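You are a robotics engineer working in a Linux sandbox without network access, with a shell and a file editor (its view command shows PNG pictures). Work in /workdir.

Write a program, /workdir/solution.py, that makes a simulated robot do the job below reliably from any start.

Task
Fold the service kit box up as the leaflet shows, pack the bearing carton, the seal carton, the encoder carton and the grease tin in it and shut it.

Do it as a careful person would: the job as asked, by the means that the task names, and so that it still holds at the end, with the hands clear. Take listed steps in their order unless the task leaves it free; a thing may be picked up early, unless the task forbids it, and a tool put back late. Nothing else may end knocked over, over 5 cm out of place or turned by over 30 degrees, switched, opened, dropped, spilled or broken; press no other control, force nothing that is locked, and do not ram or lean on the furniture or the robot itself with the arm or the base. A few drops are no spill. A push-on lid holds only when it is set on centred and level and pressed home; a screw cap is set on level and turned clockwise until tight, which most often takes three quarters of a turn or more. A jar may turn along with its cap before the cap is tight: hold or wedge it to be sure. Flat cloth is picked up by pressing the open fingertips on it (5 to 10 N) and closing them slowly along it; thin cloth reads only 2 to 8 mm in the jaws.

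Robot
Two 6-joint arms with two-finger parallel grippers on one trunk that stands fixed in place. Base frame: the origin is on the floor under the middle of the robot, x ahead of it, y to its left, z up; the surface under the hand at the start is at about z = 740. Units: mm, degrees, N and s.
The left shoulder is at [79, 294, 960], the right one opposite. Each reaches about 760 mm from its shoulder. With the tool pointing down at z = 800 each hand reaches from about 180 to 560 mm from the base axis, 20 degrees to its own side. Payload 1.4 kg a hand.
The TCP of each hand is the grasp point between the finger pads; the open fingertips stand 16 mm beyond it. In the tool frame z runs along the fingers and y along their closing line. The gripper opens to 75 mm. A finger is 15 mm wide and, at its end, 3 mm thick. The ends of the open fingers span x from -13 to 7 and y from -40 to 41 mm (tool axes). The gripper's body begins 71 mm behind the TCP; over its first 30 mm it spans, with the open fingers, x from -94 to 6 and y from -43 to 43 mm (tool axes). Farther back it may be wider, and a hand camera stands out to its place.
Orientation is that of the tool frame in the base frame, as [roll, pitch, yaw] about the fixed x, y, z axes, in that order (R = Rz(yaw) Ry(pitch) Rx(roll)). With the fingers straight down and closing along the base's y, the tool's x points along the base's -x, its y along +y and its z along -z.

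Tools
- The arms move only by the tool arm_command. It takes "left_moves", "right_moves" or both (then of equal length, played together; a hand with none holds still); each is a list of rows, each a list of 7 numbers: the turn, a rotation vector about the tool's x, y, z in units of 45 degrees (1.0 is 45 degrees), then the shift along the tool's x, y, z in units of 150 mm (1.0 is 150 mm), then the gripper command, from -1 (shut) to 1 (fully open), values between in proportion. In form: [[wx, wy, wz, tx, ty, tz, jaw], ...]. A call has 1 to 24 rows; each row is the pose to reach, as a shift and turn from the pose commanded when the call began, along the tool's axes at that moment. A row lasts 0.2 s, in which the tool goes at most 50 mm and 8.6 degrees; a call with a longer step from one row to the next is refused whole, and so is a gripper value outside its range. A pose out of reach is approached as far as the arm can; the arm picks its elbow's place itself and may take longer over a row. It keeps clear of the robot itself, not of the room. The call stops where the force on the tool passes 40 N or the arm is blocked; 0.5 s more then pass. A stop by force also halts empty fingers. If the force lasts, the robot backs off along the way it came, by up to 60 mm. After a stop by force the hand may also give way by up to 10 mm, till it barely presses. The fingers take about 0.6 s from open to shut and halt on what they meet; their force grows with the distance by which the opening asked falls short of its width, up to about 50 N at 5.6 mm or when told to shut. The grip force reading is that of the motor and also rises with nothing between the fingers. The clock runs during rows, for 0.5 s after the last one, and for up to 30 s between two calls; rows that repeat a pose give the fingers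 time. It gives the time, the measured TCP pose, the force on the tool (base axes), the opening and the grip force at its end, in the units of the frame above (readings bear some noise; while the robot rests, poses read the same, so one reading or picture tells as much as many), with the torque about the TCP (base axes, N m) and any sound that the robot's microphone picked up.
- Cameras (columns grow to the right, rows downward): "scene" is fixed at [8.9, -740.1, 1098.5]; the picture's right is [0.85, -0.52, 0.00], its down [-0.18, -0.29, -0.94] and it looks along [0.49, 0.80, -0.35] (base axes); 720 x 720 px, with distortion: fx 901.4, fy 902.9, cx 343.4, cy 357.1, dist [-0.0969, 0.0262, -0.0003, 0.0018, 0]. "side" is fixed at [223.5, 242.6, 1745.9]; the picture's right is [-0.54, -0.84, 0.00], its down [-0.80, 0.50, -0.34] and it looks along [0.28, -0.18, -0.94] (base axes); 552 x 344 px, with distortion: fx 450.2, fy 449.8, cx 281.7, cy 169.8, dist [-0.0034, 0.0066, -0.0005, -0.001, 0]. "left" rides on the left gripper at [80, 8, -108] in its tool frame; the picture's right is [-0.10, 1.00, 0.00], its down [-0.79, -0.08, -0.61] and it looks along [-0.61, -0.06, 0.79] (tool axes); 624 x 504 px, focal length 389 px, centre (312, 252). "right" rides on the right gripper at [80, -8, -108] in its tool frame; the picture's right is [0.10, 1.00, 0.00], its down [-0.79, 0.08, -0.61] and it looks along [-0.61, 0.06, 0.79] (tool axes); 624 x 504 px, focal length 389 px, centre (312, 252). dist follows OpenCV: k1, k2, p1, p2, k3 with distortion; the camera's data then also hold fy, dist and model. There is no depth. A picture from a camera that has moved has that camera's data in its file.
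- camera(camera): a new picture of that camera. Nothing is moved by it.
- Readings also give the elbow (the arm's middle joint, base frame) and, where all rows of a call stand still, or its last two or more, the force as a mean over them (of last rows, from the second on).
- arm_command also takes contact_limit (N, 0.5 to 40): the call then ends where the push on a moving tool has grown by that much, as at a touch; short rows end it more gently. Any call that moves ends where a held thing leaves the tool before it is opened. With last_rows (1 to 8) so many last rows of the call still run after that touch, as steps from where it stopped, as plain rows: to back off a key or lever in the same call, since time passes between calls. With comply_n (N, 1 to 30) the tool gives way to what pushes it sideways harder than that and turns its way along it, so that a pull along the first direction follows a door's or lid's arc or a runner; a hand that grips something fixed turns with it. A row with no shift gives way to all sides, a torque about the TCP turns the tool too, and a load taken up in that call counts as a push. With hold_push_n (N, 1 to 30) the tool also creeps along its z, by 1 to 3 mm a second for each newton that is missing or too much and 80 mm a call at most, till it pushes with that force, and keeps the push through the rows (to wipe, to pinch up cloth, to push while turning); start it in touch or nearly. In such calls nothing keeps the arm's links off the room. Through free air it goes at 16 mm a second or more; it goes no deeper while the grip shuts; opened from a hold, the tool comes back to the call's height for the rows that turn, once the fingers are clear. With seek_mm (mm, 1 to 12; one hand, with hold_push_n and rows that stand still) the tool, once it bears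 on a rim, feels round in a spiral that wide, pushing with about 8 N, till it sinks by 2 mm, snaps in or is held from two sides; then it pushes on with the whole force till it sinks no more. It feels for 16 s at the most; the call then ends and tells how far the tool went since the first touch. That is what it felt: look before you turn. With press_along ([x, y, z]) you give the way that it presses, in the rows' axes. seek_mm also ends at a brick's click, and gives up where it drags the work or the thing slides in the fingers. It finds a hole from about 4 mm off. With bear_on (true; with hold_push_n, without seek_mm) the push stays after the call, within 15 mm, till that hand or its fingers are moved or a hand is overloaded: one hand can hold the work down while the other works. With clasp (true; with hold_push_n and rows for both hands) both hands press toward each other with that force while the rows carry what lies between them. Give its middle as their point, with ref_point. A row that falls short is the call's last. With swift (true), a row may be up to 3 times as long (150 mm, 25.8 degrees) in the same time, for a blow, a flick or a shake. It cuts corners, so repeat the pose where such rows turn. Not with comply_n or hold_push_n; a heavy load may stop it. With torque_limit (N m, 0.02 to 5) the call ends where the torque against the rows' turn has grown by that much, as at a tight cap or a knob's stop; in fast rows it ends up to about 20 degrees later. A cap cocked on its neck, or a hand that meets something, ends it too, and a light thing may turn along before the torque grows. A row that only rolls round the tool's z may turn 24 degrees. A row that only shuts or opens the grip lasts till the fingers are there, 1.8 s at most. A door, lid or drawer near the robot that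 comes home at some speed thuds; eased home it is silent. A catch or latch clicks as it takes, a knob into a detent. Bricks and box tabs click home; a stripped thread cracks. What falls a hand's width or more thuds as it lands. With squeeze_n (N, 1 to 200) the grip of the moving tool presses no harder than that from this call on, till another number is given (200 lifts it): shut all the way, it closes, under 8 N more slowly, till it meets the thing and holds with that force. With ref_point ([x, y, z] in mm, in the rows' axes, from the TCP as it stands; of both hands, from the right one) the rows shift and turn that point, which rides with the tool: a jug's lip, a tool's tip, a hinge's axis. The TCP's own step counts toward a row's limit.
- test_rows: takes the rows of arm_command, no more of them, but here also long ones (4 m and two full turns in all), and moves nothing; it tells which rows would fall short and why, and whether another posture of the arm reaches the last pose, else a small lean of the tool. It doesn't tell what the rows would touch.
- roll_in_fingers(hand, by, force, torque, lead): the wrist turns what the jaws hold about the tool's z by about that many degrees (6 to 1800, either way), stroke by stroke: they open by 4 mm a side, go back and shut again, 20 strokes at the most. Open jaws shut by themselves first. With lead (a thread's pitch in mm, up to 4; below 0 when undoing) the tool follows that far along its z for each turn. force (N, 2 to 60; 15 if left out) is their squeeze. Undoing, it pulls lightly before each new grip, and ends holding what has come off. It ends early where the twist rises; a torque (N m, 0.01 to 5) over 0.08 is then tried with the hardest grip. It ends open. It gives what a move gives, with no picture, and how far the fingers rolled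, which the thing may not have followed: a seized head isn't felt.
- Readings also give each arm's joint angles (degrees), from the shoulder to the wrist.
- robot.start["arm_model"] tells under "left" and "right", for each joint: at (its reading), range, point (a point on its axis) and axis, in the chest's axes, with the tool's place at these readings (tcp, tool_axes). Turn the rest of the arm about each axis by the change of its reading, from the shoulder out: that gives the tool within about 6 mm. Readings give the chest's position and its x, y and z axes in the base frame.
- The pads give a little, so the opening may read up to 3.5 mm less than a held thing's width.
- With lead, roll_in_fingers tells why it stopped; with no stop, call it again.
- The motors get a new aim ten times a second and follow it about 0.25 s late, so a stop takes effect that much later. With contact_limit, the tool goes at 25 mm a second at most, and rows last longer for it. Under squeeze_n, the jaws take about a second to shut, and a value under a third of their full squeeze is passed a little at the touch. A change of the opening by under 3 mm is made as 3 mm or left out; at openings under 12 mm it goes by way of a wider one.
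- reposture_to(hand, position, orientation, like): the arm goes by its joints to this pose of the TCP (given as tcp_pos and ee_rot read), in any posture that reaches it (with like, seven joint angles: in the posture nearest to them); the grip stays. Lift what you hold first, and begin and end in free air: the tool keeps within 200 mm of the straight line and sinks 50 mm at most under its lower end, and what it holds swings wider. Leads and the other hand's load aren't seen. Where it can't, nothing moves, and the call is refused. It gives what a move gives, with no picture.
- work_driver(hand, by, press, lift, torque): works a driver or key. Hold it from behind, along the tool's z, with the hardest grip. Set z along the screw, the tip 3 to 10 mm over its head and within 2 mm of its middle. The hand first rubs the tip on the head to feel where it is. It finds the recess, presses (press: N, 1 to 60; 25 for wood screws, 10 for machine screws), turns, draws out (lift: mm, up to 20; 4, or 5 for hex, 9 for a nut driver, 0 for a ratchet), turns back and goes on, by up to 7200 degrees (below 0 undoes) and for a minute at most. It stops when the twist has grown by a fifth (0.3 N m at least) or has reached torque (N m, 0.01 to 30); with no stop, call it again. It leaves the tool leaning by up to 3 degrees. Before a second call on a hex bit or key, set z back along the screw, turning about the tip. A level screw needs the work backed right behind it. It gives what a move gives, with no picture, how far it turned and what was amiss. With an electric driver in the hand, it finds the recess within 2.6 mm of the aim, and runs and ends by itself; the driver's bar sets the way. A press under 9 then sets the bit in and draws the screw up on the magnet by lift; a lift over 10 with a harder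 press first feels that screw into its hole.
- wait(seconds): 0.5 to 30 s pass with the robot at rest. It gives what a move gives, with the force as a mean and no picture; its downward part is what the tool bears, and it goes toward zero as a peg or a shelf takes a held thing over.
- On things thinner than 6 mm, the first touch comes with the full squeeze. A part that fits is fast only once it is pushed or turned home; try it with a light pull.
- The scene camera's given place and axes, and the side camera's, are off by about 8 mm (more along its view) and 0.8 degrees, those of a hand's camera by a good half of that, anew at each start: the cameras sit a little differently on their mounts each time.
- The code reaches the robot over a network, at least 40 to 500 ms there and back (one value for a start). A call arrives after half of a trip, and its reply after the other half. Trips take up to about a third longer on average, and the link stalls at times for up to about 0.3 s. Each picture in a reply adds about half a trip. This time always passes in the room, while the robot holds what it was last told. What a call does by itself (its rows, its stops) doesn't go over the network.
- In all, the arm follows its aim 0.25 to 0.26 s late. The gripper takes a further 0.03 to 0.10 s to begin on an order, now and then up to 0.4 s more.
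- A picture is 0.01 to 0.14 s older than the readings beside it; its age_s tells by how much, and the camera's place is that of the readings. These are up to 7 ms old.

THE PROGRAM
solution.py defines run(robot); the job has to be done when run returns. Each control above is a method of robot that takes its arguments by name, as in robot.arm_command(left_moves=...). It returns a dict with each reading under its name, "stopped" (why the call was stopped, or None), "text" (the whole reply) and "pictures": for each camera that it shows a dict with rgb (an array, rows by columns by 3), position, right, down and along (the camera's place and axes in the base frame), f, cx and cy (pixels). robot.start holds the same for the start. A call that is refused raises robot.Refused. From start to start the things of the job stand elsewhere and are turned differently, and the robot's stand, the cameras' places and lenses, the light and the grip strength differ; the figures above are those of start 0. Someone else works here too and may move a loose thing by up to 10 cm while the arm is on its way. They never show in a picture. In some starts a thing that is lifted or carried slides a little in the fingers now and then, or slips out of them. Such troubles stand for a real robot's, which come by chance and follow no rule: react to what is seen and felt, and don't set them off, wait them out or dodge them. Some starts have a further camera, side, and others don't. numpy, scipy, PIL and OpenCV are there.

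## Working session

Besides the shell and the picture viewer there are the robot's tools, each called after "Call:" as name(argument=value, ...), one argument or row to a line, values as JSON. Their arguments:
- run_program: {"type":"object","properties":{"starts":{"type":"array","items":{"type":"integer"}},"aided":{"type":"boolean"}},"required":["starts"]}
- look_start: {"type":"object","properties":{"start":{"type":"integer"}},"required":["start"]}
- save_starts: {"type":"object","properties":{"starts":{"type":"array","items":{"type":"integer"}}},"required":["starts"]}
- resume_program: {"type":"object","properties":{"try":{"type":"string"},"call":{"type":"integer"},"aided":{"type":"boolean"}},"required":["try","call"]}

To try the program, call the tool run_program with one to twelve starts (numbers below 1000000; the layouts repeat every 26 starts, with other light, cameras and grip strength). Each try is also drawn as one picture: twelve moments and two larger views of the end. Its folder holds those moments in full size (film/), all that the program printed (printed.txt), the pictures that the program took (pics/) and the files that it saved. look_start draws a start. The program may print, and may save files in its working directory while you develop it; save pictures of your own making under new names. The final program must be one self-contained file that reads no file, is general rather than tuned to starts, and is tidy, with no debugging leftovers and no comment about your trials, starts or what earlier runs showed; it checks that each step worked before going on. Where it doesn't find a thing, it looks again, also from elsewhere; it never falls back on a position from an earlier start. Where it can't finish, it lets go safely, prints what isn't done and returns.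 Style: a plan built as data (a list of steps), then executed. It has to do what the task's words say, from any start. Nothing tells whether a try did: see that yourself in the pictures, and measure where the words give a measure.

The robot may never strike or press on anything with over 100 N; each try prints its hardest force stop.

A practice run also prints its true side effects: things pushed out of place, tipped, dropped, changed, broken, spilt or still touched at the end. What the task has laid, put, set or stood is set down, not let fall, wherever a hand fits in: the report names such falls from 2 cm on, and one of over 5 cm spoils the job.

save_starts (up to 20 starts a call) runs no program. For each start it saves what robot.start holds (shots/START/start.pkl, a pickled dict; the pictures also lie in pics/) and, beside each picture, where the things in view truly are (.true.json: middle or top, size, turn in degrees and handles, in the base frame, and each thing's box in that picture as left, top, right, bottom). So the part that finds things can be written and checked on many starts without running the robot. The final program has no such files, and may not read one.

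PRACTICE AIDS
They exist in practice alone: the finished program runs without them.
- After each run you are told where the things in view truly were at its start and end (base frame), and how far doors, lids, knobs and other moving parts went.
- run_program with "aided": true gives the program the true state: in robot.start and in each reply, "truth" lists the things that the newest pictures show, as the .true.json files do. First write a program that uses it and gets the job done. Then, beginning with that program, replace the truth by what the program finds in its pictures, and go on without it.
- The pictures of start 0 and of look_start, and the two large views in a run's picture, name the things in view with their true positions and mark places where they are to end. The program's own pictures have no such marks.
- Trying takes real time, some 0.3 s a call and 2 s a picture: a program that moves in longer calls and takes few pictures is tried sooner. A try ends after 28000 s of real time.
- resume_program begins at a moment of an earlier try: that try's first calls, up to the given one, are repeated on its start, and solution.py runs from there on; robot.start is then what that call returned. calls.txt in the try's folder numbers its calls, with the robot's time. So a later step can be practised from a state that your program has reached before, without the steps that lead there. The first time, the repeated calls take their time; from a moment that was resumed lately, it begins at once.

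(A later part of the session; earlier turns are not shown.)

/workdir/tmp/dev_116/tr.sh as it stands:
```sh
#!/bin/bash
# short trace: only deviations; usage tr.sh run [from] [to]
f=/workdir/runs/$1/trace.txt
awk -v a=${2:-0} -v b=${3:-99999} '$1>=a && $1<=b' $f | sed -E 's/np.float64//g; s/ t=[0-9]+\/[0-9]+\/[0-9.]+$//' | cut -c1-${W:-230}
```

```bash
cd /workdir; cat dev/p4_see.py dev/p5_belief.py dev/p5b_find.py
```

```text
# ------------------------------------------------------------------ vision

@dataclass
class Camera:
    position: np.ndarray
    axes: np.ndarray  # columns: right, down, along
    focal: np.ndarray
    centre: np.ndarray
    distortion: np.ndarray

    @classmethod
    def of(cls, picture):
        u, _, v = np.linalg.svd(np.column_stack([picture[k] for k in ("right", "down", "along")]))
        return cls(np.array(picture["position"], float), u @ v, vec(picture["f"], picture.get("fy", picture["f"])),
                   vec(picture["cx"], picture["cy"]), np.array(picture.get("dist", np.zeros(5)), float))

    def moved(self, change):
        """Shifted and turned along its own axes."""
        return replace(self, position=self.position + self.axes @ change[:3], axes=self.axes @ turned_by(change[3:]))

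    def depth(self, points):
        return (points - self.position) @ self.axes[:, 2]

    def project(self, points):
        p = (points - self.position) @ self.axes
        return np.where(p[..., 2:] > 20, p[..., :2] / np.maximum(p[..., 2:], 20) * self.focal + self.centre, -1000)

    def rays(self, pixels):
        return np.concatenate([(pixels - self.centre) / self.focal, np.ones_like(pixels[..., :1])], -1) @ self.axes.T

    def shadow(self, points):
        """Where points stand in front of the table top."""
        drop = np.maximum(self.position[2] - points[:, 2:], 20)
        return (self.position + (points - self.position) * (self.position[2] - TABLE) / drop)[:, :2]


TINTS = {"card": (0.43, 0.12), "table": (-0.35, 0.04), "grey": (0.04, 0.02), "bearing carton": (-0.85, -0.2),
         "seal carton": (0.9, -0.8), "encoder carton": (-0.15, 0.95), "grease tin": (0.95, 0.65)}


def tints(rgb):
    """Red against blue, and green against both: neither depends on the brightness."""
    r, g, b = np.log(rgb + 8).transpose(2, 0, 1)
    return np.dstack([r - b, 2 * g - r - b])


def colour_cast(tint):
    """The camera's cast, and the share of the given tints that bears it out."""
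    casts = np.arange(-0.33, 0.33, 0.01)[:, None]
    card, table, grey = (np.abs(tint[:, 0] - TINTS[kind][0] - casts) < 0.04 for kind in ("card", "table", "grey"))
    k = (card.mean(1) ** 0.25 + table.mean(1) ** 0.25 + 0.5 * grey.mean(1) ** 0.25).argmax()
    offsets = np.vstack([tint[card[k]] - TINTS["card"], tint[table[k]] - TINTS["table"], np.zeros(2)])
    return np.median(offsets, 0), min(card[k].mean(), table[k].mean())


class View:
    """A picture freed of distortion. Its warmth is 1 on card, -1 on the table and 0 on grey."""

    def __init__(self, name, picture, casts):
        self.name, self.given = name, Camera.of(picture)
        rgb, c = np.ascontiguousarray(picture["rgb"]), self.given
        if c.distortion.any():
            rgb = cv2.undistort(rgb, np.array([[c.focal[0], 0, c.centre[0]], [0, c.focal[1], c.centre[1]], [0, 0, 1]]), c.distortion)
        rgb = cv2.GaussianBlur(rgb.astype(np.float32), (0, 0), 0.7)
        tint = tints(rgb)
        self.size, self.camera = vec(rgb.shape[1], rgb.shape[0]), c
        middle = c.project(corners(range(340, 600, 4), range(-420, 421, 4), [TABLE]))
        probes = tint[::3, ::3].reshape(-1, 2) if name in HANDS else tint[tuple(middle[self.shows(middle)].T[::-1].astype(int))]
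        casts[name] = max(casts.get(name, (0, -1)), colour_cast(probes), key=lambda cast: cast[1])
        tint = tint - casts[name][0]
        nearest = np.argmin([np.square(tint - t).sum(2) for t in TINTS.values()], 0)
        self.kinds = {kind: nearest == k for k, kind in enumerate(TINTS)}
        self.light = np.log(rgb.mean(2) + 8)
        self.warmth = (tint[..., 0] - TINTS["grey"][0]) / (TINTS["card"][0] - TINTS["grey"][0])

    def evidence(self, kind):
        """1 where a kind of thing is seen, -1 where it is seen not to be, and 0 where it may be hidden."""
        return self.kinds[kind] * 1.0 - self.kinds["table"]

    def sample(self, image, pixels):
        flat, image = pixels.reshape(1, -1, 2).astype(np.float32), image.astype(np.float32)
        parts = [cv2.remap(image, flat[:, k:k + 30000], None, cv2.INTER_LINEAR)[0] for k in range(0, flat.shape[1], 30000)]
        return np.concatenate([np.zeros(0, np.float32)] + parts).reshape(pixels.shape[:-1])

    def shows(self, pixels, margin=3):
        return ((pixels > margin) & (pixels < self.size - 1 - margin)).all(-1)

    def from_above(self, image, xs, ys):
        """An image laid on the table top."""
        return self.sample(image, self.camera.project(np.stack(np.meshgrid(xs, ys, TABLE, indexing="ij"), -1)[:, :, 0]))


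def locate(sights, solids, centre, yaws, span, cell):
    """The place and yaw at which a shape covers the most evidence, and the share of it that the best sight bears out.
    A sight is a view and its evidence. A solid is a weight and the corners of a convex part, given from the shape's foot."""
    shadows = [[[view.camera.shadow(corners @ rot(EZ, yaw).T + vec(*centre, TABLE)) - centre for _, corners in solids]
                for yaw in yaws] for view, _ in sights]
    totals, shares, slack = 0, 0, int(span / cell)
    for (view, evidence), outlines in zip(sights, shadows):
        half = int(min(max(np.abs(o).max() for parts in outlines for o in parts), 500) / cell) + 1
        steps = cell * np.arange(-half - slack, half + slack + 1)
        ground, scores = view.from_above(evidence, centre[0] + steps, centre[1] + steps), []
        for parts in outlines:
            shape = np.zeros((2 * half + 1,) * 2, np.float32)
            for (weight, _), outline in zip(solids, parts):
                corners = (8 * (outline[:, ::-1] / cell + half)).round().astype(np.int32)
                cv2.fillConvexPoly(shape, cv2.convexHull(corners), weight, shift=3)
            scores.append(cv2.matchTemplate(ground, shape, cv2.TM_CCORR) / np.abs(shape).sum())
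        totals, shares = totals + np.array(scores), np.maximum(shares, scores)
    off = np.hypot(*np.mgrid[-slack:slack + 1, -slack:slack + 1]) * cell
    k, i, j = np.unravel_index((totals - 2e-5 * off).argmax(), totals.shape)
    return centre + cell * (vec(i, j) - slack), yaws[k], shares[k, i, j]


def placed(box, panels, places):
    frames = box.frames()
    r, t = (np.array([frames[n][k] for n in PANELS]) for k in (0, 1))
    return apply(r[panels], places) + t[panels]


def edge_lines(view, box, chosen=np.s_[:]):
    """Points on the corners of the panels' edges that lie in a picture: panel, place on the blank,
    pixel, the normal there that points away from the panel, and how many pixels a millimetre of the edge takes."""
    panels, along = np.tile(EDGE_PANEL[chosen], 2), np.tile(EDGE_ALONG[chosen], (2, 1))
    lift = np.repeat([EZ, -EZ], len(panels) // 2, axis=0) * CARD / 2
    places = np.tile(EDGE_PLACE[chosen], (2, 1)) + lift
    pixel, ahead, inner = (view.camera.project(placed(box, panels, p))
                           for p in (places, places + along, places - 0.3 * lift - 0.5 * np.cross(along, EZ)))
    scale = np.maximum(np.linalg.norm(ahead - pixel, axis=1), 1e-6)
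    normal = (ahead - pixel)[:, ::-1] * (1, -1) / scale[:, None]
    normal *= np.sign(((pixel - inner) * normal).sum(1))[:, None]
    keep = view.shows(pixel)
    return panels[keep], places[keep], pixel[keep], normal[keep], scale[keep]


def outline(view, box, chosen=np.s_[:]):
    """Those of the edge points beyond which no more of the box is seen."""
    panels, places, pixel, normal, _ = edge_lines(view, box, chosen)
    beyond = view.camera.rays(pixel + vec(1.2, 3, 5)[:, None, None] * normal)
    keep = np.isinf(box.first_hit(view.camera.position, beyond)).all(0)
    return panels[keep], places[keep], pixel[keep], normal[keep]


def match_outline(view, box, reach, chosen):
    """Pair points of the model's outline with the nearest step from card to table colour."""
    panels, places, pixel, normal = outline(view, box, chosen)
    steps = np.arange(-reach - 3, reach + 3.1, 0.5)
    lines = pixel[:, None] + steps[:, None] * normal[:, None]
    warmth = view.sample(view.warmth, lines)
    inside, outside = warmth[:, :-12], warmth[:, 12:]
    drop = (warmth[:, 4:-8] - warmth[:, 8:-4]) * (inside > 0.4) * (outside < -0.5) * view.shows(lines[:, 6:-6])
    best = (drop * (1 - 0.5 * np.abs(steps[6:-6]) / reach)).argmax(1)
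    rows = np.arange(len(best))
    keep = drop[rows, best] > 0.45
    near = np.clip(best[:, None] + np.arange(-3, 4), 0, drop.shape[1] - 1)
    weight = np.maximum(drop[rows[:, None], near], 1e-6) ** 2
    found = pixel + normal * ((steps[6:-6][near] * weight).sum(1) / weight.sum(1))[:, None]
    return panels[keep], places[keep], found[keep], normal[keep]


def agreement(view, box):
    """How many points of the model's outline have card inside and table outside, and how many have the same on both sides."""
    _, _, pixel, normal = outline(view, box)
    inside, outside = (view.sample(view.evidence("card"), pixel + d * normal) for d in (-3.5, 3.5))
    return int((inside - outside > 1.5).sum()), int((inside * outside > 0.5).sum())


def likeness(view, boxes, chosen):
    """How well each of several boxes, which differ in the chosen edges, explains a picture:
    its outline is to hold card and no table, and where it shows an edge the picture is to have one."""
    camera, lines = view.camera, [edge_lines(view, box, chosen) for box in boxes]
    pixels = np.concatenate([pixel for _, _, pixel, _, _ in lines])
    if len(pixels) < 20:
        return np.zeros(len(boxes))
    low, high, card = pixels.min(0) - 3, pixels.max(0) + 3, view.evidence("card")
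    grid = low + (high - low) * (np.arange(3000)[:, None] * (0.7548777, 0.5698403) % 1)
    rays, worth, scores = camera.rays(grid), view.sample(card, grid) * np.prod(high - low) / len(grid) / 60, []
    for box, (panels, places, pixel, normal, scale) in zip(boxes, lines):
        across = pixel[:, None] + np.arange(-4, 4.1)[:, None] * normal[:, None]
        patch = across + np.linspace(-2.5, 2.5, 6)[:, None, None, None] * (normal[:, ::-1] * (1, -1) * scale[:, None])[:, None]
        light, warmth = (view.sample(image, patch).mean(0) for image in (view.light, view.warmth))
        contrast = (np.abs(light[:, 4:8] - light[:, 1:5]) + 0.15 * np.abs(warmth[:, 4:8] - warmth[:, 1:5])).max(1)
        shown = box.first_hit(camera.position, placed(box, panels, places) - camera.position) > 0.99
        shown &= np.abs(view.sample(card, across[:, ::8])).min(1) > 0.5
        edges = np.clip(contrast / 0.07 - 1, -1, 1.5) * shown * np.minimum(scale, 3) / 3
        scores.append(edges.sum() + worth[np.isfinite(box.first_hit(camera.position, rays))].sum())
    return np.array(scores)


def fingertips(view, expected):
    """The tips of the open fingers, where they stand out against card or table."""
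    found = []
    for x, y in expected.astype(int):
        window = np.s_[y - 36:y + 70, x - 40:x + 40]
        finger = (np.abs(view.warmth[window]) < 0.55).astype(np.uint8)
        finger = cv2.morphologyEx(finger, cv2.MORPH_OPEN, np.ones((5, 5)))
        labels = cv2.connectedComponents(finger)[1]
        finger = labels == np.bincount(labels[-1], weights=finger[-1]).argmax()
        widths = finger.sum(1)
        top = (widths > 0).argmax()
        if 3 < top < 68 and 10 <= widths[top + 8] <= 21 and 22 <= widths[top + 24] <= 38:
            found.append(vec(x - 40 + np.nonzero(finger[top:top + 4])[1].mean(), y - 36 + top))
    return np.array(found) if len(found) == 2 else None


# ------------------------------------------------------------------ belief
# One Kalman filter holds the errors of the arms and cameras, the box's place and its folds.

BLOCK = {"left": np.s_[0:18], "right": np.s_[18:36], "scene": np.s_[36:42], "side": np.s_[42:48],
         "blur": np.s_[48:54], "place": np.s_[54:57], "folds": np.s_[57:57 + len(PANELS)]}
FOLD = {name: 57 + k for k, name in enumerate(PANELS)}
ARM_DOUBT = vec(1, 1.5, 1.5, 2.5, 2.5, 2, 6, 6, 5, 0.7, 0.9, 0.4, 3.5, 3.5, 4.5, 0.4, 0.4, 0.4)
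CAMERA_DOUBT = vec(6, 6, 9, 0.6, 0.6, 0.6)
PICTURE_DOUBT = vec(0.3, 0.3, 0.3, 0.1, 0.1, 0.1)
DRIFT = vec(0.05, 0.08, 0.08, 0.15, 0.15, 0.1)  # what the error model leaves out, for 30 degrees that a joint has gone
FINGER_APEX = np.array([[4.1, -39.5, TIP], [4.1, 39.5, TIP]])


def carried_by():
    """For each pair of panels, whether the first turns with the second's crease."""
    names = list(PANELS)
    table = np.zeros((len(names), len(names)))
    for k, name in enumerate(names):
        while name != "floor":
            table[k, names.index(name)] = 1
            name = PANELS[name].parent
    return table


CARRIED_BY = carried_by()


def family(*names):
    """Panels and all that hang on them."""
    return [n for n, row in zip(PANELS, CARRIED_BY) if row[np.isin(list(PANELS), names)].any()]


def named(folds):
    """The creases in a table of ranges. Those that share a key are folded alike."""
    return [str(name) for key in folds for name in np.ravel(key)]


def edges_of(names):
    return np.isin(list(PANELS), names)[EDGE_PANEL]


class Belief:
    def __init__(self, body):
        self.body, self.casts, self.mounts, self.seen_at, self.fast = body, {}, {}, {}, ()
        self.x = np.zeros(BLOCK["folds"].stop)
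        self.cov = np.diag(np.r_[ARM_DOUBT, ARM_DOUBT, CAMERA_DOUBT, CAMERA_DOUBT, PICTURE_DOUBT,
                                 30, 30, 10, np.full(len(PANELS), 0.2)] ** 2)
        for h, arm in body.arms.items():
            c = Camera.of(body.robot.start["pictures"][h])
            self.mounts[h] = arm.read_axes.T @ (c.position - arm.read_tcp), arm.read_axes.T @ c.axes
            self.seen_at[h] = arm.q

    @property
    def box(self):
        return self.box_of(self.x)

    @staticmethod
    def box_of(x):
        return Box(x[54:56].copy(), x[56], dict(zip(PANELS, x[BLOCK["folds"]])))

    def assume(self, index, value, doubt):
        self.x[index] = value
        self.cov[index, :] = self.cov[:, index] = 0
        index = np.arange(len(self.x))[index]
        self.cov[index, index] = np.square(doubt)

    def expect_place(self, box, doubt):
        self.assume(BLOCK["place"], (*box.centre, box.yaw), (doubt, doubt, doubt / 3))

    def loosen(self, index, doubt):
        index = np.arange(len(self.x))[index]
        self.cov[index, index] += np.square(doubt)

    def view(self, name, picture=None):
        view = View(name, picture or self.body.picture(name), self.casts)
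        if name in HANDS:
            place, axes = self.mounts[name]
            tool = view.given.axes @ axes.T
            view.q = inverse(name, view.given.position - tool @ place, tool)
            way = np.sqrt(np.abs(view.q - self.seen_at[name]) / 30)
            self.loosen(BLOCK[name], np.r_[way * DRIFT, np.zeros(12)])
            self.seen_at[name] = view.q
            if self.body.arms[name].width > OPEN - 1:
                self.learn_mount(view)
        view.camera = self.camera(view, self.x)
        return view

    def camera(self, view, x):
        error, camera = x[BLOCK[view.name]], view.given
        if view.name in HANDS:
            (tcp, tool), (place, axes) = true_pose(view.name, view.q, error), self.mounts[view.name]
            camera = replace(camera, position=tcp + tool @ place, axes=tool @ axes)
        return camera.moved(error[-6:])

    def learn_mount(self, view):
        """Place a hand's camera by where it sees the open fingertips."""
        place, axes = self.mounts[view.name]
        camera = replace(view.given, position=place, axes=axes)
        found = fingertips(view, camera.project(FINGER_APEX))
        if found is None:
            return
        mount = np.arange(len(self.x))[BLOCK[view.name]][-6:]
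        tips = lambda change: camera.moved(change).project(FINGER_APEX).ravel()
        slope = np.zeros((4, len(self.x)))
        slope[:, mount] = np.transpose([tips(self.x[mount] + e) - tips(self.x[mount]) for e in np.eye(6)])
        gain = self.cov @ slope.T @ np.linalg.inv(slope @ self.cov @ slope.T + 1.5 ** 2 * np.eye(4))
        self.x = self.x + gain @ (found.ravel() - tips(self.x[mount]))
        self.cov = self.cov - gain @ slope @ self.cov

    def slopes(self, view, x, panels, places, normals):
        """Pixels of points on the box, and how they move along their normals with the state."""
        box, steady = self.box_of(x), self.camera(view, x)
        camera, points = steady.moved(x[BLOCK["blur"]]), placed(box, panels, places)
        pixels = camera.project(points)
        local = np.column_stack([normals * camera.focal, -(normals * (pixels - camera.centre)).sum(1)])
        pull = local @ camera.axes.T / np.maximum(camera.depth(points), 10)[:, None]
        about = lambda centre: np.radians(np.cross(points - centre, pull))
        by_camera = -np.hstack([pull, about(camera.position)])
        slope = np.zeros((len(points), len(x)))
        for k in range(len(x))[BLOCK[view.name]]:
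            other = self.camera(view, x + 0.01 * (np.arange(len(x)) == k))
            slope[:, k] = by_camera @ np.r_[other.position - steady.position, turn_of(other.axes @ steady.axes.T)] / 0.01
        slope[:, BLOCK["blur"]] = np.hstack([by_camera[:, :3] @ camera.axes, by_camera[:, 3:] @ camera.axes])
        slope[:, BLOCK["place"]] = np.column_stack([pull[:, :2], about(box.at(0, 0))[:, 2]])
        for k, (name, (r, t)) in enumerate(list(box.frames().items())[1:]):
            slope[:, FOLD[name]] = about(r @ PANELS[name].pivot + t) @ r @ PANELS[name].axis * CARRIED_BY[panels, k]
        return pixels, slope

    def fit(self, view, reaches=(24, 16, 10, 6, 4, 3), without=(), seeming=None):
        """Draw the model onto a picture's edges, beginning where the box seems to lie if that is given."""
        self.assume(BLOCK["blur"], 0, PICTURE_DOUBT)
        prior, x = np.linalg.inv(self.cov), self.x.copy()
        information, chosen = prior, ~edges_of(without)
        for reach in (8,) * bool(seeming) + reaches:
            view.camera = self.camera(view, x).moved(x[BLOCK["blur"]])
            panels, places, found, normals = outline(view, seeming) if seeming else match_outline(view, self.box_of(x), reach, chosen)
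            if len(found) < 8:
                break
            for _ in range(2):
                pixels, slope = self.slopes(view, x, panels, places, normals)
                miss, scale = ((pixels - found) * normals).sum(1), max(0.7, reach / 4)
                weight = 1 / (scale ** 2 + (0 * miss if seeming else miss ** 2)) / 4
                information = prior + slope.T @ (slope * weight[:, None])
                x = x - np.linalg.solve(information, slope.T @ (weight * miss) + prior @ (x - self.x))
            seeming = None
        self.x, self.cov = x, np.linalg.inv(information)
        view.camera = self.camera(view, x).moved(x[BLOCK["blur"]])

    def seeming_place(self, views, span, turn):
        """Where in the neighbourhood of its last place the box's shape fits the card in the pictures best."""
        box, sights = self.box, [(view, view.evidence("card")) for view in views]
        for span, turn, cell, step in ((span, turn, 5, 4), (15, 4, 2, 1)):
            centre, yaw, _ = locate(sights, box.solids(), box.centre, box.yaw + np.arange(-turn, turn + 1, step), span, cell)
            box = replace(box, centre=centre, yaw=yaw)
        return box

    def refresh(self, views):
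        for view in views:
            view.camera = self.camera(view, self.x)
        for hand, arm in self.body.arms.items():
            arm.error = self.x[BLOCK[hand]][:12].copy()

    def misfit(self, views):
        """The share of the model's outline that the pictures speak against."""
        right, wrong = np.sum([agreement(view, self.box) for view in views], 0)
        return wrong / (right + wrong + 15)

    def search(self, views, places, span, turn):
        """Find the box anew around one of several places. Returns the misfit."""
        x, cov, results = self.x, self.cov, []
        for place in places:
            self.x, self.cov = x.copy(), cov.copy()
            self.expect_place(place, 25)
            self.refresh(views)
            self.expect_place(self.seeming_place(views, span, turn), 25)
            for view in views:
                self.refresh([view])
                self.fit(view, (16, 10, 6, 4, 3), seeming=self.seeming_place([view], 110, 8))
            self.refresh(views)
            results.append((self.misfit(views), self.x, self.cov))
        misfit, self.x, self.cov = min(results, key=lambda result: result[0])
        self.refresh(views)
        return misfit

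    def scan(self, views, folds):
        """Try each crease's angles through its range, and take those that explain the pictures best."""
        names, counts = named(folds), [np.size(key) for key in folds]
        trials = [np.repeat(t, counts) for t in product(*(np.arange(low, high + 1.0, 2.5 * len(folds)) for low, high in folds.values()))]
        boxes = [self.box.folded(dict(zip(names, trial))) for trial in trials]
        best = trials[np.argmax(sum(likeness(view, boxes, edges_of(family(*names))) for view in views))]
        self.assume([FOLD[name] for name in names], best, 2.0 * len(folds))

    def recheck(self, views, names):
        """See whether any of the creases has been unfolded."""
        for name in names:
            angles = self.box.angles[name] - np.r_[0, np.arange(30, self.box.angles[name] + 12, 10)]
            scores = sum(likeness(view, [self.box.folded({name: a}) for a in angles], edges_of(family(name))) for view in views)
            if scores.max() > scores[0] + 40:
                self.assume([FOLD[name]], angles[scores.argmax()], 6.0)

    def follow(self, views, folds, moved):
        """Bring the belief up to date with new pictures. Returns the misfit."""
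        self.loosen(BLOCK["place"], (moved, moved, moved / 3))
        self.loosen(BLOCK["folds"], 0.3 * (self.x[BLOCK["folds"]] > 5) * ~np.isin(list(PANELS), self.fast))
        if folds:
            for view in views:
                self.fit(view, without=family(*named(folds)))
            self.refresh(views)
            self.scan(views, folds)
        for view in views:
            self.fit(view, (8, 5, 3) if folds else (24, 16, 10, 6, 4, 3))
        self.refresh(views)
        return self.misfit(views)


# ------------------------------------------------- the rest of the table top

SIZES = {"encoder carton": vec(62, 46, 19), "grease tin": vec(46, 46, 18), "seal carton": vec(50, 46, 16), "bearing carton": vec(44, 44, 17)}
LEAFLET_WIDTH, LEAFLET_LENGTH, LEAFLET_LEAN = 420.0, 297.0, 30.0


def table_edge(views):
    """The x at which the table begins."""
    xs, ys = np.arange(120.0, 480, 2), np.arange(-480.0, 481, 8)
    table, grey = (sum(view.from_above(view.kinds[kind], xs, ys).sum(1) for view in views) for kind in ("table", "grey"))
    return xs[np.cumsum(table / (table + grey + 1) - 0.35).argmin()]


def find_leaflet(views, edge):
    """The leaflet's foot is where white begins beyond the table's colour."""
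    across = (-LEAFLET_WIDTH / 2, LEAFLET_WIDTH / 2)
    solids = [(1, corners([0], across, (0, 60)) @ rot(EY, LEAFLET_LEAN).T), (-1, corners((-30, 0), across, [0]))]
    sights = []
    for view in views:
        white = view.kinds["grey"] & (view.light > np.median(view.light[view.kinds["table"]]) + 0.35)
        sights.append((view, white * 1.0 - view.kinds["table"]))
    centre, yaw, _ = locate(sights, solids, vec(edge + 330, 0), np.arange(-36.0, 37, 3), 260, 5)
    axes = rot(EZ, yaw) @ rot(EY, LEAFLET_LEAN)
    return Block(vec(*centre, TABLE) + axes @ vec(60, 0, LEAFLET_LENGTH / 2), axes, vec(64, LEAFLET_WIDTH / 2 + 6, LEAFLET_LENGTH / 2))


def find_thing(views, name, near, span, level):
    """A carton or the tin that lies on a level, by its colour and shape. None if it is not seen."""
    half, round_ = SIZES[name] / 2, "tin" in name
    rim = [(cosd(a), sind(a), z) for a in range(0, 360, 15) for z in (1.5, 2)]
    solid = (rim if round_ else corners((-1, 1), (-1, 1), (0, 2))) * half + (level - TABLE) * EZ
    around = lambda yaw, turn, step: yaw + np.arange(-turn, turn + 1.0, step) if not round_ else [0.0]
    sights = [(view, view.kinds[name]) for view in views]
    centre, _, _ = locate(sights, [(-0.3, solid * (2, 2, 1)), (1, solid)], near[:2], around(0, 90, 30), span, 4)
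    best, found = 0.0, None
    for view in views:
        evidence = view.evidence(name)
        if view.from_above(evidence > 0, *(c + np.arange(-50.0, 51, 4) for c in centre)).sum() > 25:
            place, yaw, _ = locate([(view, evidence)], [(1, solid)], centre, around(0, 90, 6), 36, 2)
            place, yaw, share = locate([(view, evidence)], [(1, solid)], place, around(yaw, 6, 1.5), 5, 0.7)
            sharpness = view.camera.focal[0] / np.linalg.norm(view.camera.position - vec(*place, TABLE))
            if share > 0.25 and share ** 2 * sharpness > best:
                best, found = share ** 2 * sharpness, Block(vec(*place, level + half[2]), rot(EZ, yaw), half)
    return found
```

```bash
cd /workdir; cat dev/p6_plan.py; sed -n 60,137p dev/p1_math.py; cat dev/dbg.py dev/br.sh dev/t.sh dev/r.sh
```

```text
# ---------------------------------------------------------------- planning

@dataclass
class Block:
    """Something in the room that the arms keep clear of."""
    centre: np.ndarray
    axes: np.ndarray
    half: np.ndarray

    def gaps(self, points):
        beyond = np.maximum(np.abs((points - self.centre) @ self.axes) - self.half, 0)
        return np.sqrt((beyond * beyond).sum(-1))


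def panel_blocks(box, without=()):
    blocks = []
    for name, (r, t) in list(box.frames().items())[1:]:
        low, high = PANELS[name].outline.min(0), PANELS[name].outline.max(0)
        if name not in without:
            blocks.append(Block(r @ (low + high) / 2 + t, r, (high - low + CARD * EZ) / 2))
    return blocks


@dataclass
class Way:
    """One way for a hand to do its part: the poses it passes, and how unwelcome the way is."""
    hand: str
    goals: list
    cost: float = 0.0
    detail: object = None
    balls: np.ndarray = None


def unease(gap, scale=8.0):
    """Small where there is room to spare, and prohibitive where there is none."""
    return np.exp(-np.maximum(gap, 0) / scale) * 3 + (gap < 0) * (10 - gap)


PROHIBITIVE = 10.0
REST = {"left": vec(5, 8, 88, 80, 0, 0), "right": vec(-5, 8, 88, 80, 0, 0)}


def other(hand):
    return HANDS[1 - HANDS.index(hand)]


def self_unease(told):
    return unease(trunk_gap(told) - 6) + unease(ball_gaps(told, told, HAND, UPPER) - 10)


def room_unease(points, blocks, part=BEYOND_TIPS):
    points, radii = points[..., part, :], RADII[part]
    gaps = points[..., 2] - TABLE
    for block in blocks:
        gaps = np.minimum(gaps, block.gaps(points))
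    return unease((gaps - radii).min(-1) - 2, 5.0)


def off_table(points, edge):
    """Whether a fingertip that is to bear on the table is beyond its edge."""
    return ((points[..., TIPS, 2] < TABLE + 8) & (points[..., TIPS, 0] < edge + 4)).any((-1, -2))


def strain(arm, goals):
    """How near the joints come to their ends, the arm to being blocked and the wrist to giving way, over a row of goals."""
    slack, turns, give = arm.demands(goals)
    room = np.minimum(joint_room(slack + turns), joint_room(slack)).min(-1)
    overload = np.maximum(np.radians(np.abs(turns)) * JOINT_STIFFNESS - WRIST_TORQUE, 0)[..., 3:].max((-1, -2))
    return unease(room - 3, 6.0) + unease(1.22 * MOST_GIVE - give.max(-1), 20.0) + overload, slack + turns


def stacked(ways):
    return Goal.stack([Goal.stack(w.goals) for w in ways])


def rank(body, ways, blocks, edge, most=300):
    """The ways that are in reach and clear of everything, the best first."""
    ranked = []
    for hand in HANDS:
        own = [w for w in ways if w.hand == hand]
        if not own:
            continue
        goals = stacked(own)
        cost, told = strain(body.arms[hand], goals)
        cost += [w.cost for w in own]
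        keep = np.array([k for k in np.argsort(cost)[:2 * most] if cost[k] < PROHIBITIVE], int)
        if len(keep):
            points = [balls(hand, q[keep], goals.jaw[keep]) for q in (told, inverse(hand, goals.tcp, goals.axes))]
            cost = cost[keep] + self_unease(points[0]).max(1) + room_unease(points[1], blocks).max(1)
            cost += PROHIBITIVE * off_table(points[1], edge)
            ranked += [replace(own[k], cost=c, balls=np.concatenate([p, q]))
                       for k, c, p, q in zip(keep, cost, *points) if c < PROHIBITIVE]
    return sorted(ranked, key=lambda w: w.cost)[:most]


def strain_elsewhere(arm, ways, box, places):
    """The least strain on an arm if the box, and its ways with it, lay at each of the places (x, y, yaw)."""
    own = [w for w in ways if w.hand == arm.name]
    own = own[::len(own) // 60 | 1]
    goals, costs = stacked(own), []
    for part in np.array_split(places, len(places) // 60 + 1):
        turn = rot(EZ, part[:, 2] - box.yaw)[:, None, None]
        point = apply(turn, goals.point - vec(*box.centre, 0)) + (part * (1, 1, 0))[:, None, None]
        moved = Goal(point, turn @ goals.axes, goals.jaw, goals.offset, apply(turn, goals.force), apply(turn, goals.moment))
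        costs.append((strain(arm, moved)[0] + [w.cost for w in own]).min(1))
    return np.concatenate(costs)


def best_pair(workers, helpers, extra):
    """The two ways, one for each hand, that go together best."""
    best, lowest = None, np.inf
    for worker in workers:
        costs = np.array([worker.cost + w.cost + extra(worker, w) if w.hand != worker.hand else np.inf for w in helpers])
        able = np.nonzero(costs < min(lowest, PROHIBITIVE))[0]
        if len(able):
            theirs = np.array([helpers[k].balls for k in able])
            gaps = np.min([ball_gaps(own, theirs, OUTERMOST, OUTERMOST) for own in worker.balls], (0, 2))
            costs = costs[able] + unease(gaps - 10, 12.0)
            if costs.min() < min(lowest, PROHIBITIVE):
                helper, lowest = helpers[able[costs.argmin()]], costs.min()
                best = replace(worker, cost=lowest - helper.cost), helper
    if best is None:
        raise Trouble("the two hands do not both get there")
    return best


def route(body, hand, end, jaw, blocks):
    """Joint angles to pass on a clear way to `end`, or None."""
    arm, idle = body.arms[hand], body.arms[other(hand)]
    start, chance = inverse(hand, *arm.commanded), np.random.default_rng(0)
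    still = balls(idle.name, np.array([idle.q, inverse(idle.name, *idle.commanded)]), vec(idle.jaw, idle.jaw))

    def trouble(q):
        told, true = balls(hand, q, jaw), balls(hand, q + arm.error[:6], jaw) + arm.error[6:9]
        crowding = unease(ball_gaps(told[..., None, :, :], still, OUTERMOST, OUTERMOST).min(-1) - 12)
        return self_unease(told) + crowding + room_unease(true, blocks, np.s_[:])

    def excess(q):
        """Only near its ends may the way be as tight as they are."""
        allowed = 1.5
        for tight, pose in zip(trouble(np.array([start, end])), (start, end)):
            near = np.linalg.norm(forward(hand, q)[0] - forward(hand, pose)[0], axis=-1) < 25
            allowed = np.maximum(allowed, (tight + 0.5) * near)
        return trouble(q) - allowed

    raised = lambda q, by: q + by * vec(0, -1, 0.1, 0.9, 0, 0)
    tries = [[(start, end)], [(raised(start, a), raised(end, b)) for a, b in product((6, 12, 20, 30), repeat=2)]]
    for spread in (8, 12, 25, 40):
        tries.append([tuple(raised(q, 14) + chance.normal(0, spread, 6) * (0.7, 0.5, 0.6, 0.8, 0.7, 1) for q in (start, end))
                      for _ in range(30)])
    for vias in tries:
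        corners = np.clip([(start, *via, end) for via in vias], JOINT_LOW + 1, JOINT_HIGH - 1)
        worst = excess(np.linspace(corners[:, :-1], corners[:, 1:], 12, axis=2)).max((1, 2))
        length = np.abs(np.diff(corners, axis=1)).max(2).sum(1)
        for k in np.argsort(worst + length / 60):
            if worst[k] <= 0 and excess(np.linspace(corners[k, :-1], corners[k, 1:], 60, axis=1)).max() <= 0.3:
                return [q for q, before in zip(corners[k, 1:], corners[k]) if np.abs(q - before).max() > 0.1] or [end]
    return None


def apply(matrices, vectors):
    return np.einsum("...ij,...j->...i", matrices, vectors)


def tool_axes(facing, lean=0.0, roll=0.0):
    """Fingers down with the camera side toward the heading `facing`. The hand's body
    then leans toward the camera side by `lean`, and to the left of it by `roll`."""
    return rot(EZ, facing) @ rot(EX, -roll) @ rot(EY, lean) @ np.diag([1.0, -1.0, -1.0])


# -------------------------------------------------------------- kinematics

ARM_BASE = {"left": vec(60, 300, 960), "right": vec(60, -300, 960)}
SHOULDER_OFFSET, UPPER_ARM, WRIST_LINK = 20.0, 264.0, 74.0
FOREARM = vec(245, 0, 60)
WRIST_IN_TOOL = vec(-44, 0, -166.3)
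TOOL_AT_REST = np.diag([-1.0, 1.0, -1.0])
JOINT_LOW = vec(-145, -88, 29, -88, -88, -118)
JOINT_HIGH = vec(145, 118, 175, 88, 88, 118)
JOINT_STIFFNESS = vec(80, 80, 80, 20, 10, 10)  # N m / rad
WRIST_TORQUE = 3.3  # N m that a wrist joint can exert


def chain(hand, q):
    """Places and axes of the six joints, and the pose of the TCP."""
    q = np.asarray(q, float)
    r1 = rot(EZ, q[..., 0])
    r2 = r1 @ rot(EY, q[..., 1])
    r3 = r2 @ rot(EY, q[..., 2] - 90)
    r4 = r3 @ rot(EY, q[..., 3] - 90)
    r5 = r4 @ rot(EX, -q[..., 4])
    axes = r5 @ rot(EZ, -q[..., 5]) @ TOOL_AT_REST
    shoulder = ARM_BASE[hand] + SHOULDER_OFFSET * r1[..., 0]
    elbow = shoulder + UPPER_ARM * r2[..., 2]
    knuckle = elbow + r3 @ FOREARM
    wrist = knuckle - WRIST_LINK * r4[..., 2]
    places = np.stack([ARM_BASE[hand] + 0 * wrist, shoulder, elbow, knuckle, wrist, wrist], -2)
    pitch = r1[..., 1]
    spins = np.stack([r1[..., 2], pitch, pitch, pitch, -r4[..., 0], -r5[..., 2]], -2)
    return places, spins, wrist - axes @ WRIST_IN_TOOL, axes


def forward(hand, q):
    return chain(hand, q)[2:]


def inverse(hand, tcp, axes):
    """Joint angles for a pose. Beyond reach the elbow angle runs on below its range."""
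    w = tcp + axes @ WRIST_IN_TOOL - ARM_BASE[hand]
    q1 = np.degrees(np.arctan2(w[..., 1], w[..., 0]))
    m = rot(EZ, -q1) @ axes @ TOOL_AT_REST
    q5 = np.degrees(np.arcsin(np.clip(m[..., 1, 2], -1, 1)))
    pitch = np.degrees(np.arctan2(m[..., 0, 2], m[..., 2, 2]))
    q6 = np.degrees(np.arctan2(-m[..., 1, 0], m[..., 1, 1]))
    out = np.hypot(w[..., 0], w[..., 1]) - SHOULDER_OFFSET + WRIST_LINK * sind(pitch)
    up = w[..., 2] + WRIST_LINK * cosd(pitch)
    fore, span = np.linalg.norm(FOREARM), np.hypot(out, up)
    cos_bend = (span ** 2 - UPPER_ARM ** 2 - fore ** 2) / (2 * UPPER_ARM * fore)
    bend = np.degrees(np.arccos(np.clip(cos_bend, -1, 1)))
    q2 = np.degrees(np.arctan2(out, up) - np.arctan2(fore * sind(bend), UPPER_ARM + fore * cosd(bend)))
    q3 = bend + heading(FOREARM[::2])
    q4 = wrap(pitch + 180 - q2 - q3)
    return np.stack([q1, q2, q3 - np.maximum(span - UPPER_ARM - fore, 0) / 3, q4, q5, q6], -1)


def joint_room(q):
    """Degrees left to the nearest end of a joint's range."""
    return np.minimum(q - JOINT_LOW, JOINT_HIGH - q).min(-1)


def yielding(hand, q, point, force, moment):
    """How far the joints give under a load, and how far that takes the TCP."""
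    places, spins, tcp, _ = chain(hand, q)
    turns = (apply(np.cross(spins, point[..., None, :] - places), force) / 1000 + apply(spins, moment)) / JOINT_STIFFNESS
    give = (np.cross(spins, tcp[..., None, :] - places) * turns[..., None]).sum(-2)
    return np.degrees(turns), np.linalg.norm(give, axis=-1)


# ---- development aids
import pickle, os, glob
class Spy:
    """Wraps the robot: counts calls, keeps the truth, logs."""
    def __init__(s, robot):
        s.r=robot; s.start=robot.start; s.Refused=robot.Refused; s.n=0; s.T={}; s.log=[]; s.take(robot.start); s.f=open('trace.txt','w')
    def take(s, r):
        new={t['name'].replace('service kit box','').strip():t for t in r.get('truth') or []}
        s.T.update(new)
        if '' in s.T:
            b=s.T['']; R=rot(EZ,b['yaw']); loc=lambda p:(np.array(p)-b['centre'])@R
            for child,parent,k,sg,h in (('lid','back wall',1,1,81.6),('wall top','front wall',1,-1,81.6)):
                if child in new and parent not in new:
                    p=loc(new[child]['pivot']); s.T[parent]={'now':math.degrees(math.atan2(p[2],sg*p[k]-h))}
    def __getattr__(s, name):
        def call(**kw):
            r=getattr(s.r,name)(**kw); s.n+=1; s.take(r)
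            s.log.append((s.n,name,{k:v for k,v in r.items() if k!='pictures'},{c:{k:v for k,v in p.items() if k!='rgb'} for c,p in (r.get('pictures') or {}).items()}))
            for x in r['text'].split('\n'):
                if 'reach' in x or 'heard' in x or 'leant' in x or x.startswith('stopped'): s.say('   !',x[:150])
            return r
        return call
    def say(s,*a):
        print(s.n,*a,file=s.f); s.f.flush()
    def ang(s,*names): return '/'.join('%.0f'%s.T[x]['now'] if x in s.T else '?' for x in names)
    def box(s):
        t=s.T['']; return vec(t['centre'][0],t['centre'][1],743),t['yaw']
    def angles(s):
        if '' not in s.T: return ''
        t=s.T['']; return ' '.join(f"{''.join(w[0] for w in k.split())}={v['now']:.0f}" for k,v in s.T.items() if 'now' in v and abs(v['now'])>1.5)+" @%.0f,%.0f,%.0f"%(*t['centre'][:2],t['yaw'])
    def dump(s): pickle.dump(s.log,open('log.pkl','wb'))
#!/bin/bash
# brief: steps, troubles, helped, last look of each step
f=/workdir/runs/$1/trace.txt
python3 - $f ${2:-0} <<'PY'
import sys,re
L=[l.rstrip().replace('np.float64','') for l in open(sys.argv[1]) if l[0].isdigit() and int(l.split()[0])>=int(sys.argv[2])]
last=None;looks=0
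def short(l):
    m=re.search(r'box (\S+) (d\(\S+\))?(.*?)t=(\d+)',l)
    if not m: return ''
    return '@'+m[1]+' '+' '.join(x for x in m[3].split() if re.search(r'\([+-](\d\d|[5-9])\)',x) or x.split('=')[0] in names)+' t='+m[4]
names=[];out=''
for l in L:
    w=l.split()
    if w[1]=='look':
        if len(w)>3 and not w[3].startswith('['): names=w[3].split(','); out+=' '+'/'.join(re.search(r' '+re.escape(n)+r'=(\S+)',l)[1] if re.search(r' '+re.escape(n)+r'=(\S+)',l) else '0' for n in names)
        if 'LOST' in l: out+=' LOST@'+w[0]
        last=l
    elif w[1]=='==':
        names=[]
        if out: print(out,short(last) if last else '')
        out=w[0]+' '+re.sub(r"[\[\]' ]|<.*?>| at 0x\w+>",'',l[l.index('['):]).replace('left','L').replace('right','R'); out=w[0]+' '+l[l.index('==')+3:l.index('[')]+out[len(w[0]):]+' ->'
    elif w[1] in('TROUBLE','HELPED','LEFT','awkward') or (w[1]=='!' and 'click' not in l):
        out+=' {'+' '.join(w[:1]+w[1:])[:95]+'}'
print(out,short(last) if last else '')
PY
#!/bin/bash
# compact raw trace: t.sh run from to [drop-regex]
W=400 bash /workdir/dev/tr.sh $1 $2 $3 | sed -E "s/ (${4:-lbe|rbe|be[-+]|llw|rlw|lf|w[-+]|fl})=-?[0-9]+(\([-+0-9]+\))?//g; s/, /,/g; s/ +/ /g" | cut -c1-${C:-150}
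#!/bin/bash
C=170 bash /workdir/dev/t.sh $1 $2 $3 | sed -E 's/ (ls|rs|lfe)=[0-9]+//g; s/ \| \[[-0-9,]*\]//; s/ [0-9]+mm [0-9]+°//; s/ @.*//' | grep -v CHECKP
```

```bash
cd /workdir; C=210 bash dev/t.sh 116_start8 1040 1200
```

```text
1043 awkward pack grease tin 20.0 to [430. -80.] 0.0
1043 slide right side- (0,-1,15) 0.2
1046 look r [[0,0,0]] [(88,0)] box 430,-164,15 d(-7,6,-0.3) s-=89 s+=89 fe-=90 fe+=90 fr=90 to=81 in=98 ba=32 
1057 look rs [[1,0,0]] [(95,0),(318,0)] box 429,-81,0 d(-7,6,1.0) s-=90 s+=89 fe-=90 fe+=90 fr=90 to=81 in=98 ba=32 
1057 == pack grease tin [('left',[150,30,(46.0)],0.0),('left',[180,30],2.4)]
1060 look l [[0,0,0]] [(0,0)] box 429,-81,0 d(-7,6,1.0) s-=90 s+=89 fe-=90 fe+=90 fr=90 to=81 in=98 ba=32 
1065 gripped 44.9 46.0 [620. 144. 752.] [-2.8 0.5 -0.2]
1068 look l [[-2,0,0]] [(74,11)] box 431,-81,0 d(-5,6,1.3) s-=90 s+=89 fe-=90 fe+=90 fr=90 to=81 in=98 ba=32 
1072 set 44.9 [-2. 1. 6.] [ 0.9 -0.9 6.1]
1075 look l [[0,0,0]] [(77,1)] box 431,-81,0 d(-5,6,1.3) s-=90 s+=89 fe-=90 fe+=90 fr=90 to=81 in=98 ba=32 
1075 at [40. 36. 9.]
1075 CHECKPOINT 1075
1075 == shut lid [('left',(0,-1,10),0.4),('right',[],0.2)]
1078 look r [[3,0,-1]] [(44,7)] box 428,-81,0 d(-8,6,1.3) s-=90 s+=89 fe-=90 fe+=90 fr=90 to=81 in=98 ba=32 
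1086 look l [[-1,-1,0]] [(1,26),(277,0),(665,0)] box 430,-80,0 d(-6,6,0.4) s-=90 s+=89 fe-=90 fe+=90 fr=90 to=81 in=98 ba=32 
1090 slope 50 [ 2. 1. -2.] [-2. -1. 0.] bw=49 lfe=90 wt=81 iw=98 fw=90 ls=90 rfe=90 rs=89 @436,-86,0
1091 slope 70 [ 4. 1. -3.] [-2. 1. -0.] l=3 bw=65 lfe=90 wt=81 iw=98 fw=90 ls=90 rfe=90 rs=89 @436,-86,0
1092 slope 88 [ 4. 2. -6.] [-2. 2. 0.] l=5 bw=82 lfe=90 wt=81 iw=98 fw=90 ls=90 rfe=90 rs=89 @436,-86,0
1093 slope 104 [ 4. 2. -6.] [-4. 3. -0.] l=13 bw=90 lfe=90 wt=81 iw=98 fw=90 ls=90 rfe=90 rs=89 @436,-86,0
1094 slope 120 [ 3. 2. -9.] [-6. 4. 3.] l=26 bw=90 lfe=90 wt=81 iw=98 fw=90 ls=90 rfe=90 rs=89 @436,-86,0
1095 slope 135 [ 3. 5. -12.] [ 5. -1. 1.] l=43 bw=90 lfe=90 wt=81 iw=98 fw=90 ls=90 rfe=90 rs=89 @436,-86,0
1095 CHECKPOINT 1095
1097 look r ba,li [[1,1,0]] [(46,4),(250,19)] box 429,-80,0 d(-7,6,0.3) s-=90 s+=89 fe-=90 fe+=90 fr=90 to=81 in=98 ba=90 li=43 
1099 slope 144 [ 2. 6. -12.] [-6. 5. 4.] l=54 bw=90 lfe=90 wt=81 iw=98 fw=90 ls=90 rfe=90 rs=89 @436,-86,0
1100 slope 150 [ 1. 6. -12.] [ 2. -1. 3.] l=60 bw=90 lfe=90 wt=81 iw=98 fw=90 ls=90 rfe=90 rs=89 @436,-86,0
1101 slope 155 [ 1. 6. -11.] [-4. 3. 4.] l=66 bw=90 lfe=90 wt=81 iw=98 fw=90 ls=90 rfe=90 rs=89 @436,-86,0
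1105 tuck 155 76 [array([ 5.,-3.,-1.]),array([ -0., 6.,-11.])] l=66 bw=90 lfe=90 wt=81 iw=98 fw=90 ls=90 rfe=90 rs=89 @436,-86,0
1106 tuck 155 90 [array([ 4.,-3.,-4.]),array([ -1., 6.,-10.])] l=68 bw=90 lfe=90 wt=81 iw=98 fw=90 ls=90 rfe=90 rs=89 @436,-86,0
1107 tuck 156 104 [array([ 3.,-4.,-6.]),array([-1., 5.,-8.])] l=76 bw=86 lfe=90 wt=81 iw=98 fw=90 ls=90 rfe=90 rs=89 @436,-84,0
1108 tuck 160 103 [array([ 2.,-5.,-8.]),array([-1., 4.,-7.])] l=77 bw=86 lfe=90 wt=81 iw=98 fw=90 ls=90 rfe=90 rs=89 @436,-83,0
1109 tuck 164 101 [array([ 1.,-5.,-7.]),array([-0., 2.,-8.])] l=76 bw=87 lfe=90 wt=81 iw=98 fw=90 ls=90 rfe=90 rs=89 @436,-83,0
1110 tuck 168 98 [array([ 1.,-5.,-8.]),array([ -0., -0.,-11.])] l=75 bw=88 lfe=90 wt=81 iw=98 fw=90 ls=90 rfe=90 rs=89 @436,-83,0
1111 tuck 171 96 [array([ 1.,-6.,-7.]),array([ -0., -2.,-14.])] l=74 bw=89 lfe=90 wt=81 iw=98 fw=90 ls=90 rfe=90 rs=89 @436,-83,0
1117 look rl ba,li [[-1,5,0],[-3,4,0]] [(52,0),(24,0),(243,5)] box 430,-85,0 d(-8,5,1.1) s-=90 s+=89 fe-=90 fe+=90 fr=90 to=81 in=98 ba=75 li=54 
1117 == shut lid [('left',(0,-1,10),0.2),('right',[],0.2)]
1119 look r [[-1,2,0]] [(46,2)] box 432,-87,0 d(-6,3,1.1) s-=90 s+=89 fe-=90 fe+=90 fr=90 to=81 in=98 ba=75 li=54 
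1127 look l [[0,0,0]] LOST box 432,-87,0 d(-6,3,1.1) s-=90 s+=89 fe-=90 fe+=90 fr=90 to=81 in=98 ba=48(+27) li=42(+13) 
1127 TROUBLE shut lid the box does not look as it should
1139 look sslr ba,li [[0,-3,0],[0,-2,0]] [(313,0),(509,3),(54,30),(111,10)] box 431,-84,-0 d(-7,6,0.9) s-=90 s+=89 fe-=90 fe+=90 fr=90 to=81 in=98 ba=48 li=42 
1139 == shut lid [('left',(0,-1,10),0.2),('right',[],0.2)]
1141 look r [[0,1,0]] [(47,3)] box 431,-85,0 d(-7,5,1.0) s-=90 s+=89 fe-=90 fe+=90 fr=90 to=81 in=98 ba=48 li=42 
1146 look l [[-1,-1,0]] [(26,7)] box 432,-85,-0 d(-6,4,0.9) s-=90 s+=89 fe-=90 fe+=90 fr=90 to=81 in=98 ba=48 li=42 
1150 slope 104 [ 2. 3. -3.] [-3. 2. 1.] l=52 bw=69 lfe=90 wt=81 iw=98 fw=90 ls=90 rfe=90 rs=89 @438,-89,-1
1151 slope 120 [ 3. 7. -10.] [-4. 2. 3.] l=56 bw=73 lfe=90 wt=81 iw=98 fw=90 ls=90 rfe=90 rs=89 @438,-89,-1
1152 slope 135 [ 3. 10. -17.] [-4. 3. 5.] l=56 bw=79 lfe=90 wt=81 iw=98 fw=90 ls=90 rfe=90 rs=89 @438,-89,-1
1152 CHECKPOINT 1152
1154 look r ba,li [[1,-2,0]] [(45,4),(237,19)] box 431,-83,-0 d(-7,6,0.9) s-=90 s+=89 fe-=90 fe+=90 fr=90 to=81 in=98 ba=79 li=56 
1156 slope 144 [ 0. 10. -15.] [1. 1. 4.] l=65 bw=84 lfe=90 wt=81 iw=98 fw=90 ls=90 rfe=90 rs=89 @438,-89,-1
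1157 slope 150 [-2. 8. -8.] [ 0. -0. 3.] l=74 bw=86 lfe=90 wt=81 iw=98 fw=90 ls=90 rfe=90 rs=89 @438,-89,-1
1158 slope 155 [-4. 5. -4.] [-1. 1. 2.] l=75 bw=87 lfe=90 wt=81 iw=98 fw=90 ls=90 rfe=90 rs=89 @438,-89,-1
1162 tuck 155 76 [array([-1., 0.,-0.]),array([-5., 4., 0.])] l=74 bw=89 lfe=90 wt=81 iw=98 fw=90 ls=90 rfe=90 rs=89 @438,-89,-1
1163 tuck 155 90 [array([ 0.,-3.,-3.]),array([-4., 3., 4.])] l=74 bw=90 lfe=90 wt=81 iw=98 fw=90 ls=90 rfe=90 rs=89 @438,-89,-1
1164 tuck 156 104 [array([ 1.,-4.,-5.]),array([-2., 2., 7.])] l=79 bw=86 lfe=90 wt=81 iw=98 fw=90 ls=90 rfe=90 rs=89 @438,-86,-1
1165 tuck 160 103 [array([ 1.,-6.,-7.]),array([ 2., 1.,10.])] l=83 bw=87 lfe=90 wt=81 iw=98 fw=90 ls=90 rfe=90 rs=89 @439,-85,-1
1166 tuck 164 101 [array([ 1., -7.,-10.]),array([ 5., 0.,12.])] l=85 bw=87 lfe=90 wt=81 iw=98 fw=90 ls=90 rfe=90 rs=89 @439,-85,-1
1167 tuck 168 98 [array([ 0., -8.,-12.]),array([ 7.,-1.,14.])] l=85 bw=88 lfe=90 wt=81 iw=98 fw=90 ls=90 rfe=90 rs=89 @439,-85,-1
1168 tuck 171 96 [array([ -1., -8.,-13.]),array([ 9.,-3.,15.])] l=85 bw=89 lfe=90 wt=81 iw=98 fw=90 ls=90 rfe=90 rs=89 @439,-85,-1
1174 look rl ba,li [[-2,2,0],[-4,1,0]] [(50,13),(0,67),(243,7)] box 434,-84,-1 d(-8,4,0.3) s-=90 s+=89 fe-=90 fe+=90 fr=90 to=81 in=98 ba=69 li=56 
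1174 == shut lid [('left',(0,-1,10),0.2),('right',[],0.2)]
1176 look r [[-1,0,0]] [(46,7)] box 435,-84,-1 d(-7,4,0.3) s-=90 s+=89 fe-=90 fe+=90 fr=90 to=81 in=98 ba=69 li=56 
1183 look l [[0,0,0]] LOST box 435,-84,-1 d(-7,4,0.3) s-=90 s+=90 fe-=90 fe+=90 fr=90 to=81 in=98 ba=51(+20) li=50(+5) 
1183 TROUBLE shut lid the box does not look as it should
1195 look sslr ba,li [[0,-3,1],[-1,-2,1]] [(339,0),(444,1),(51,21),(107,22)] box 435,-82,-1 d(-7,6,0.1) s-=90 s+=90 fe-=90 fe+=90 fr=90 to=81 in=98 ba=51 li=50(-3) 
1195 == shut lid [('left',(0,-1,10),0.2),('right',[],0.2)]
1199 look r [[-1,1,-1]] [(46,23),(307,6),(501,4)] box 435,-84,-1 d(-7,4,0.3) s-=90 s+=90 fe-=90 fe+=90 fr=90 to=81 in=98 ba=51 li=50 
```

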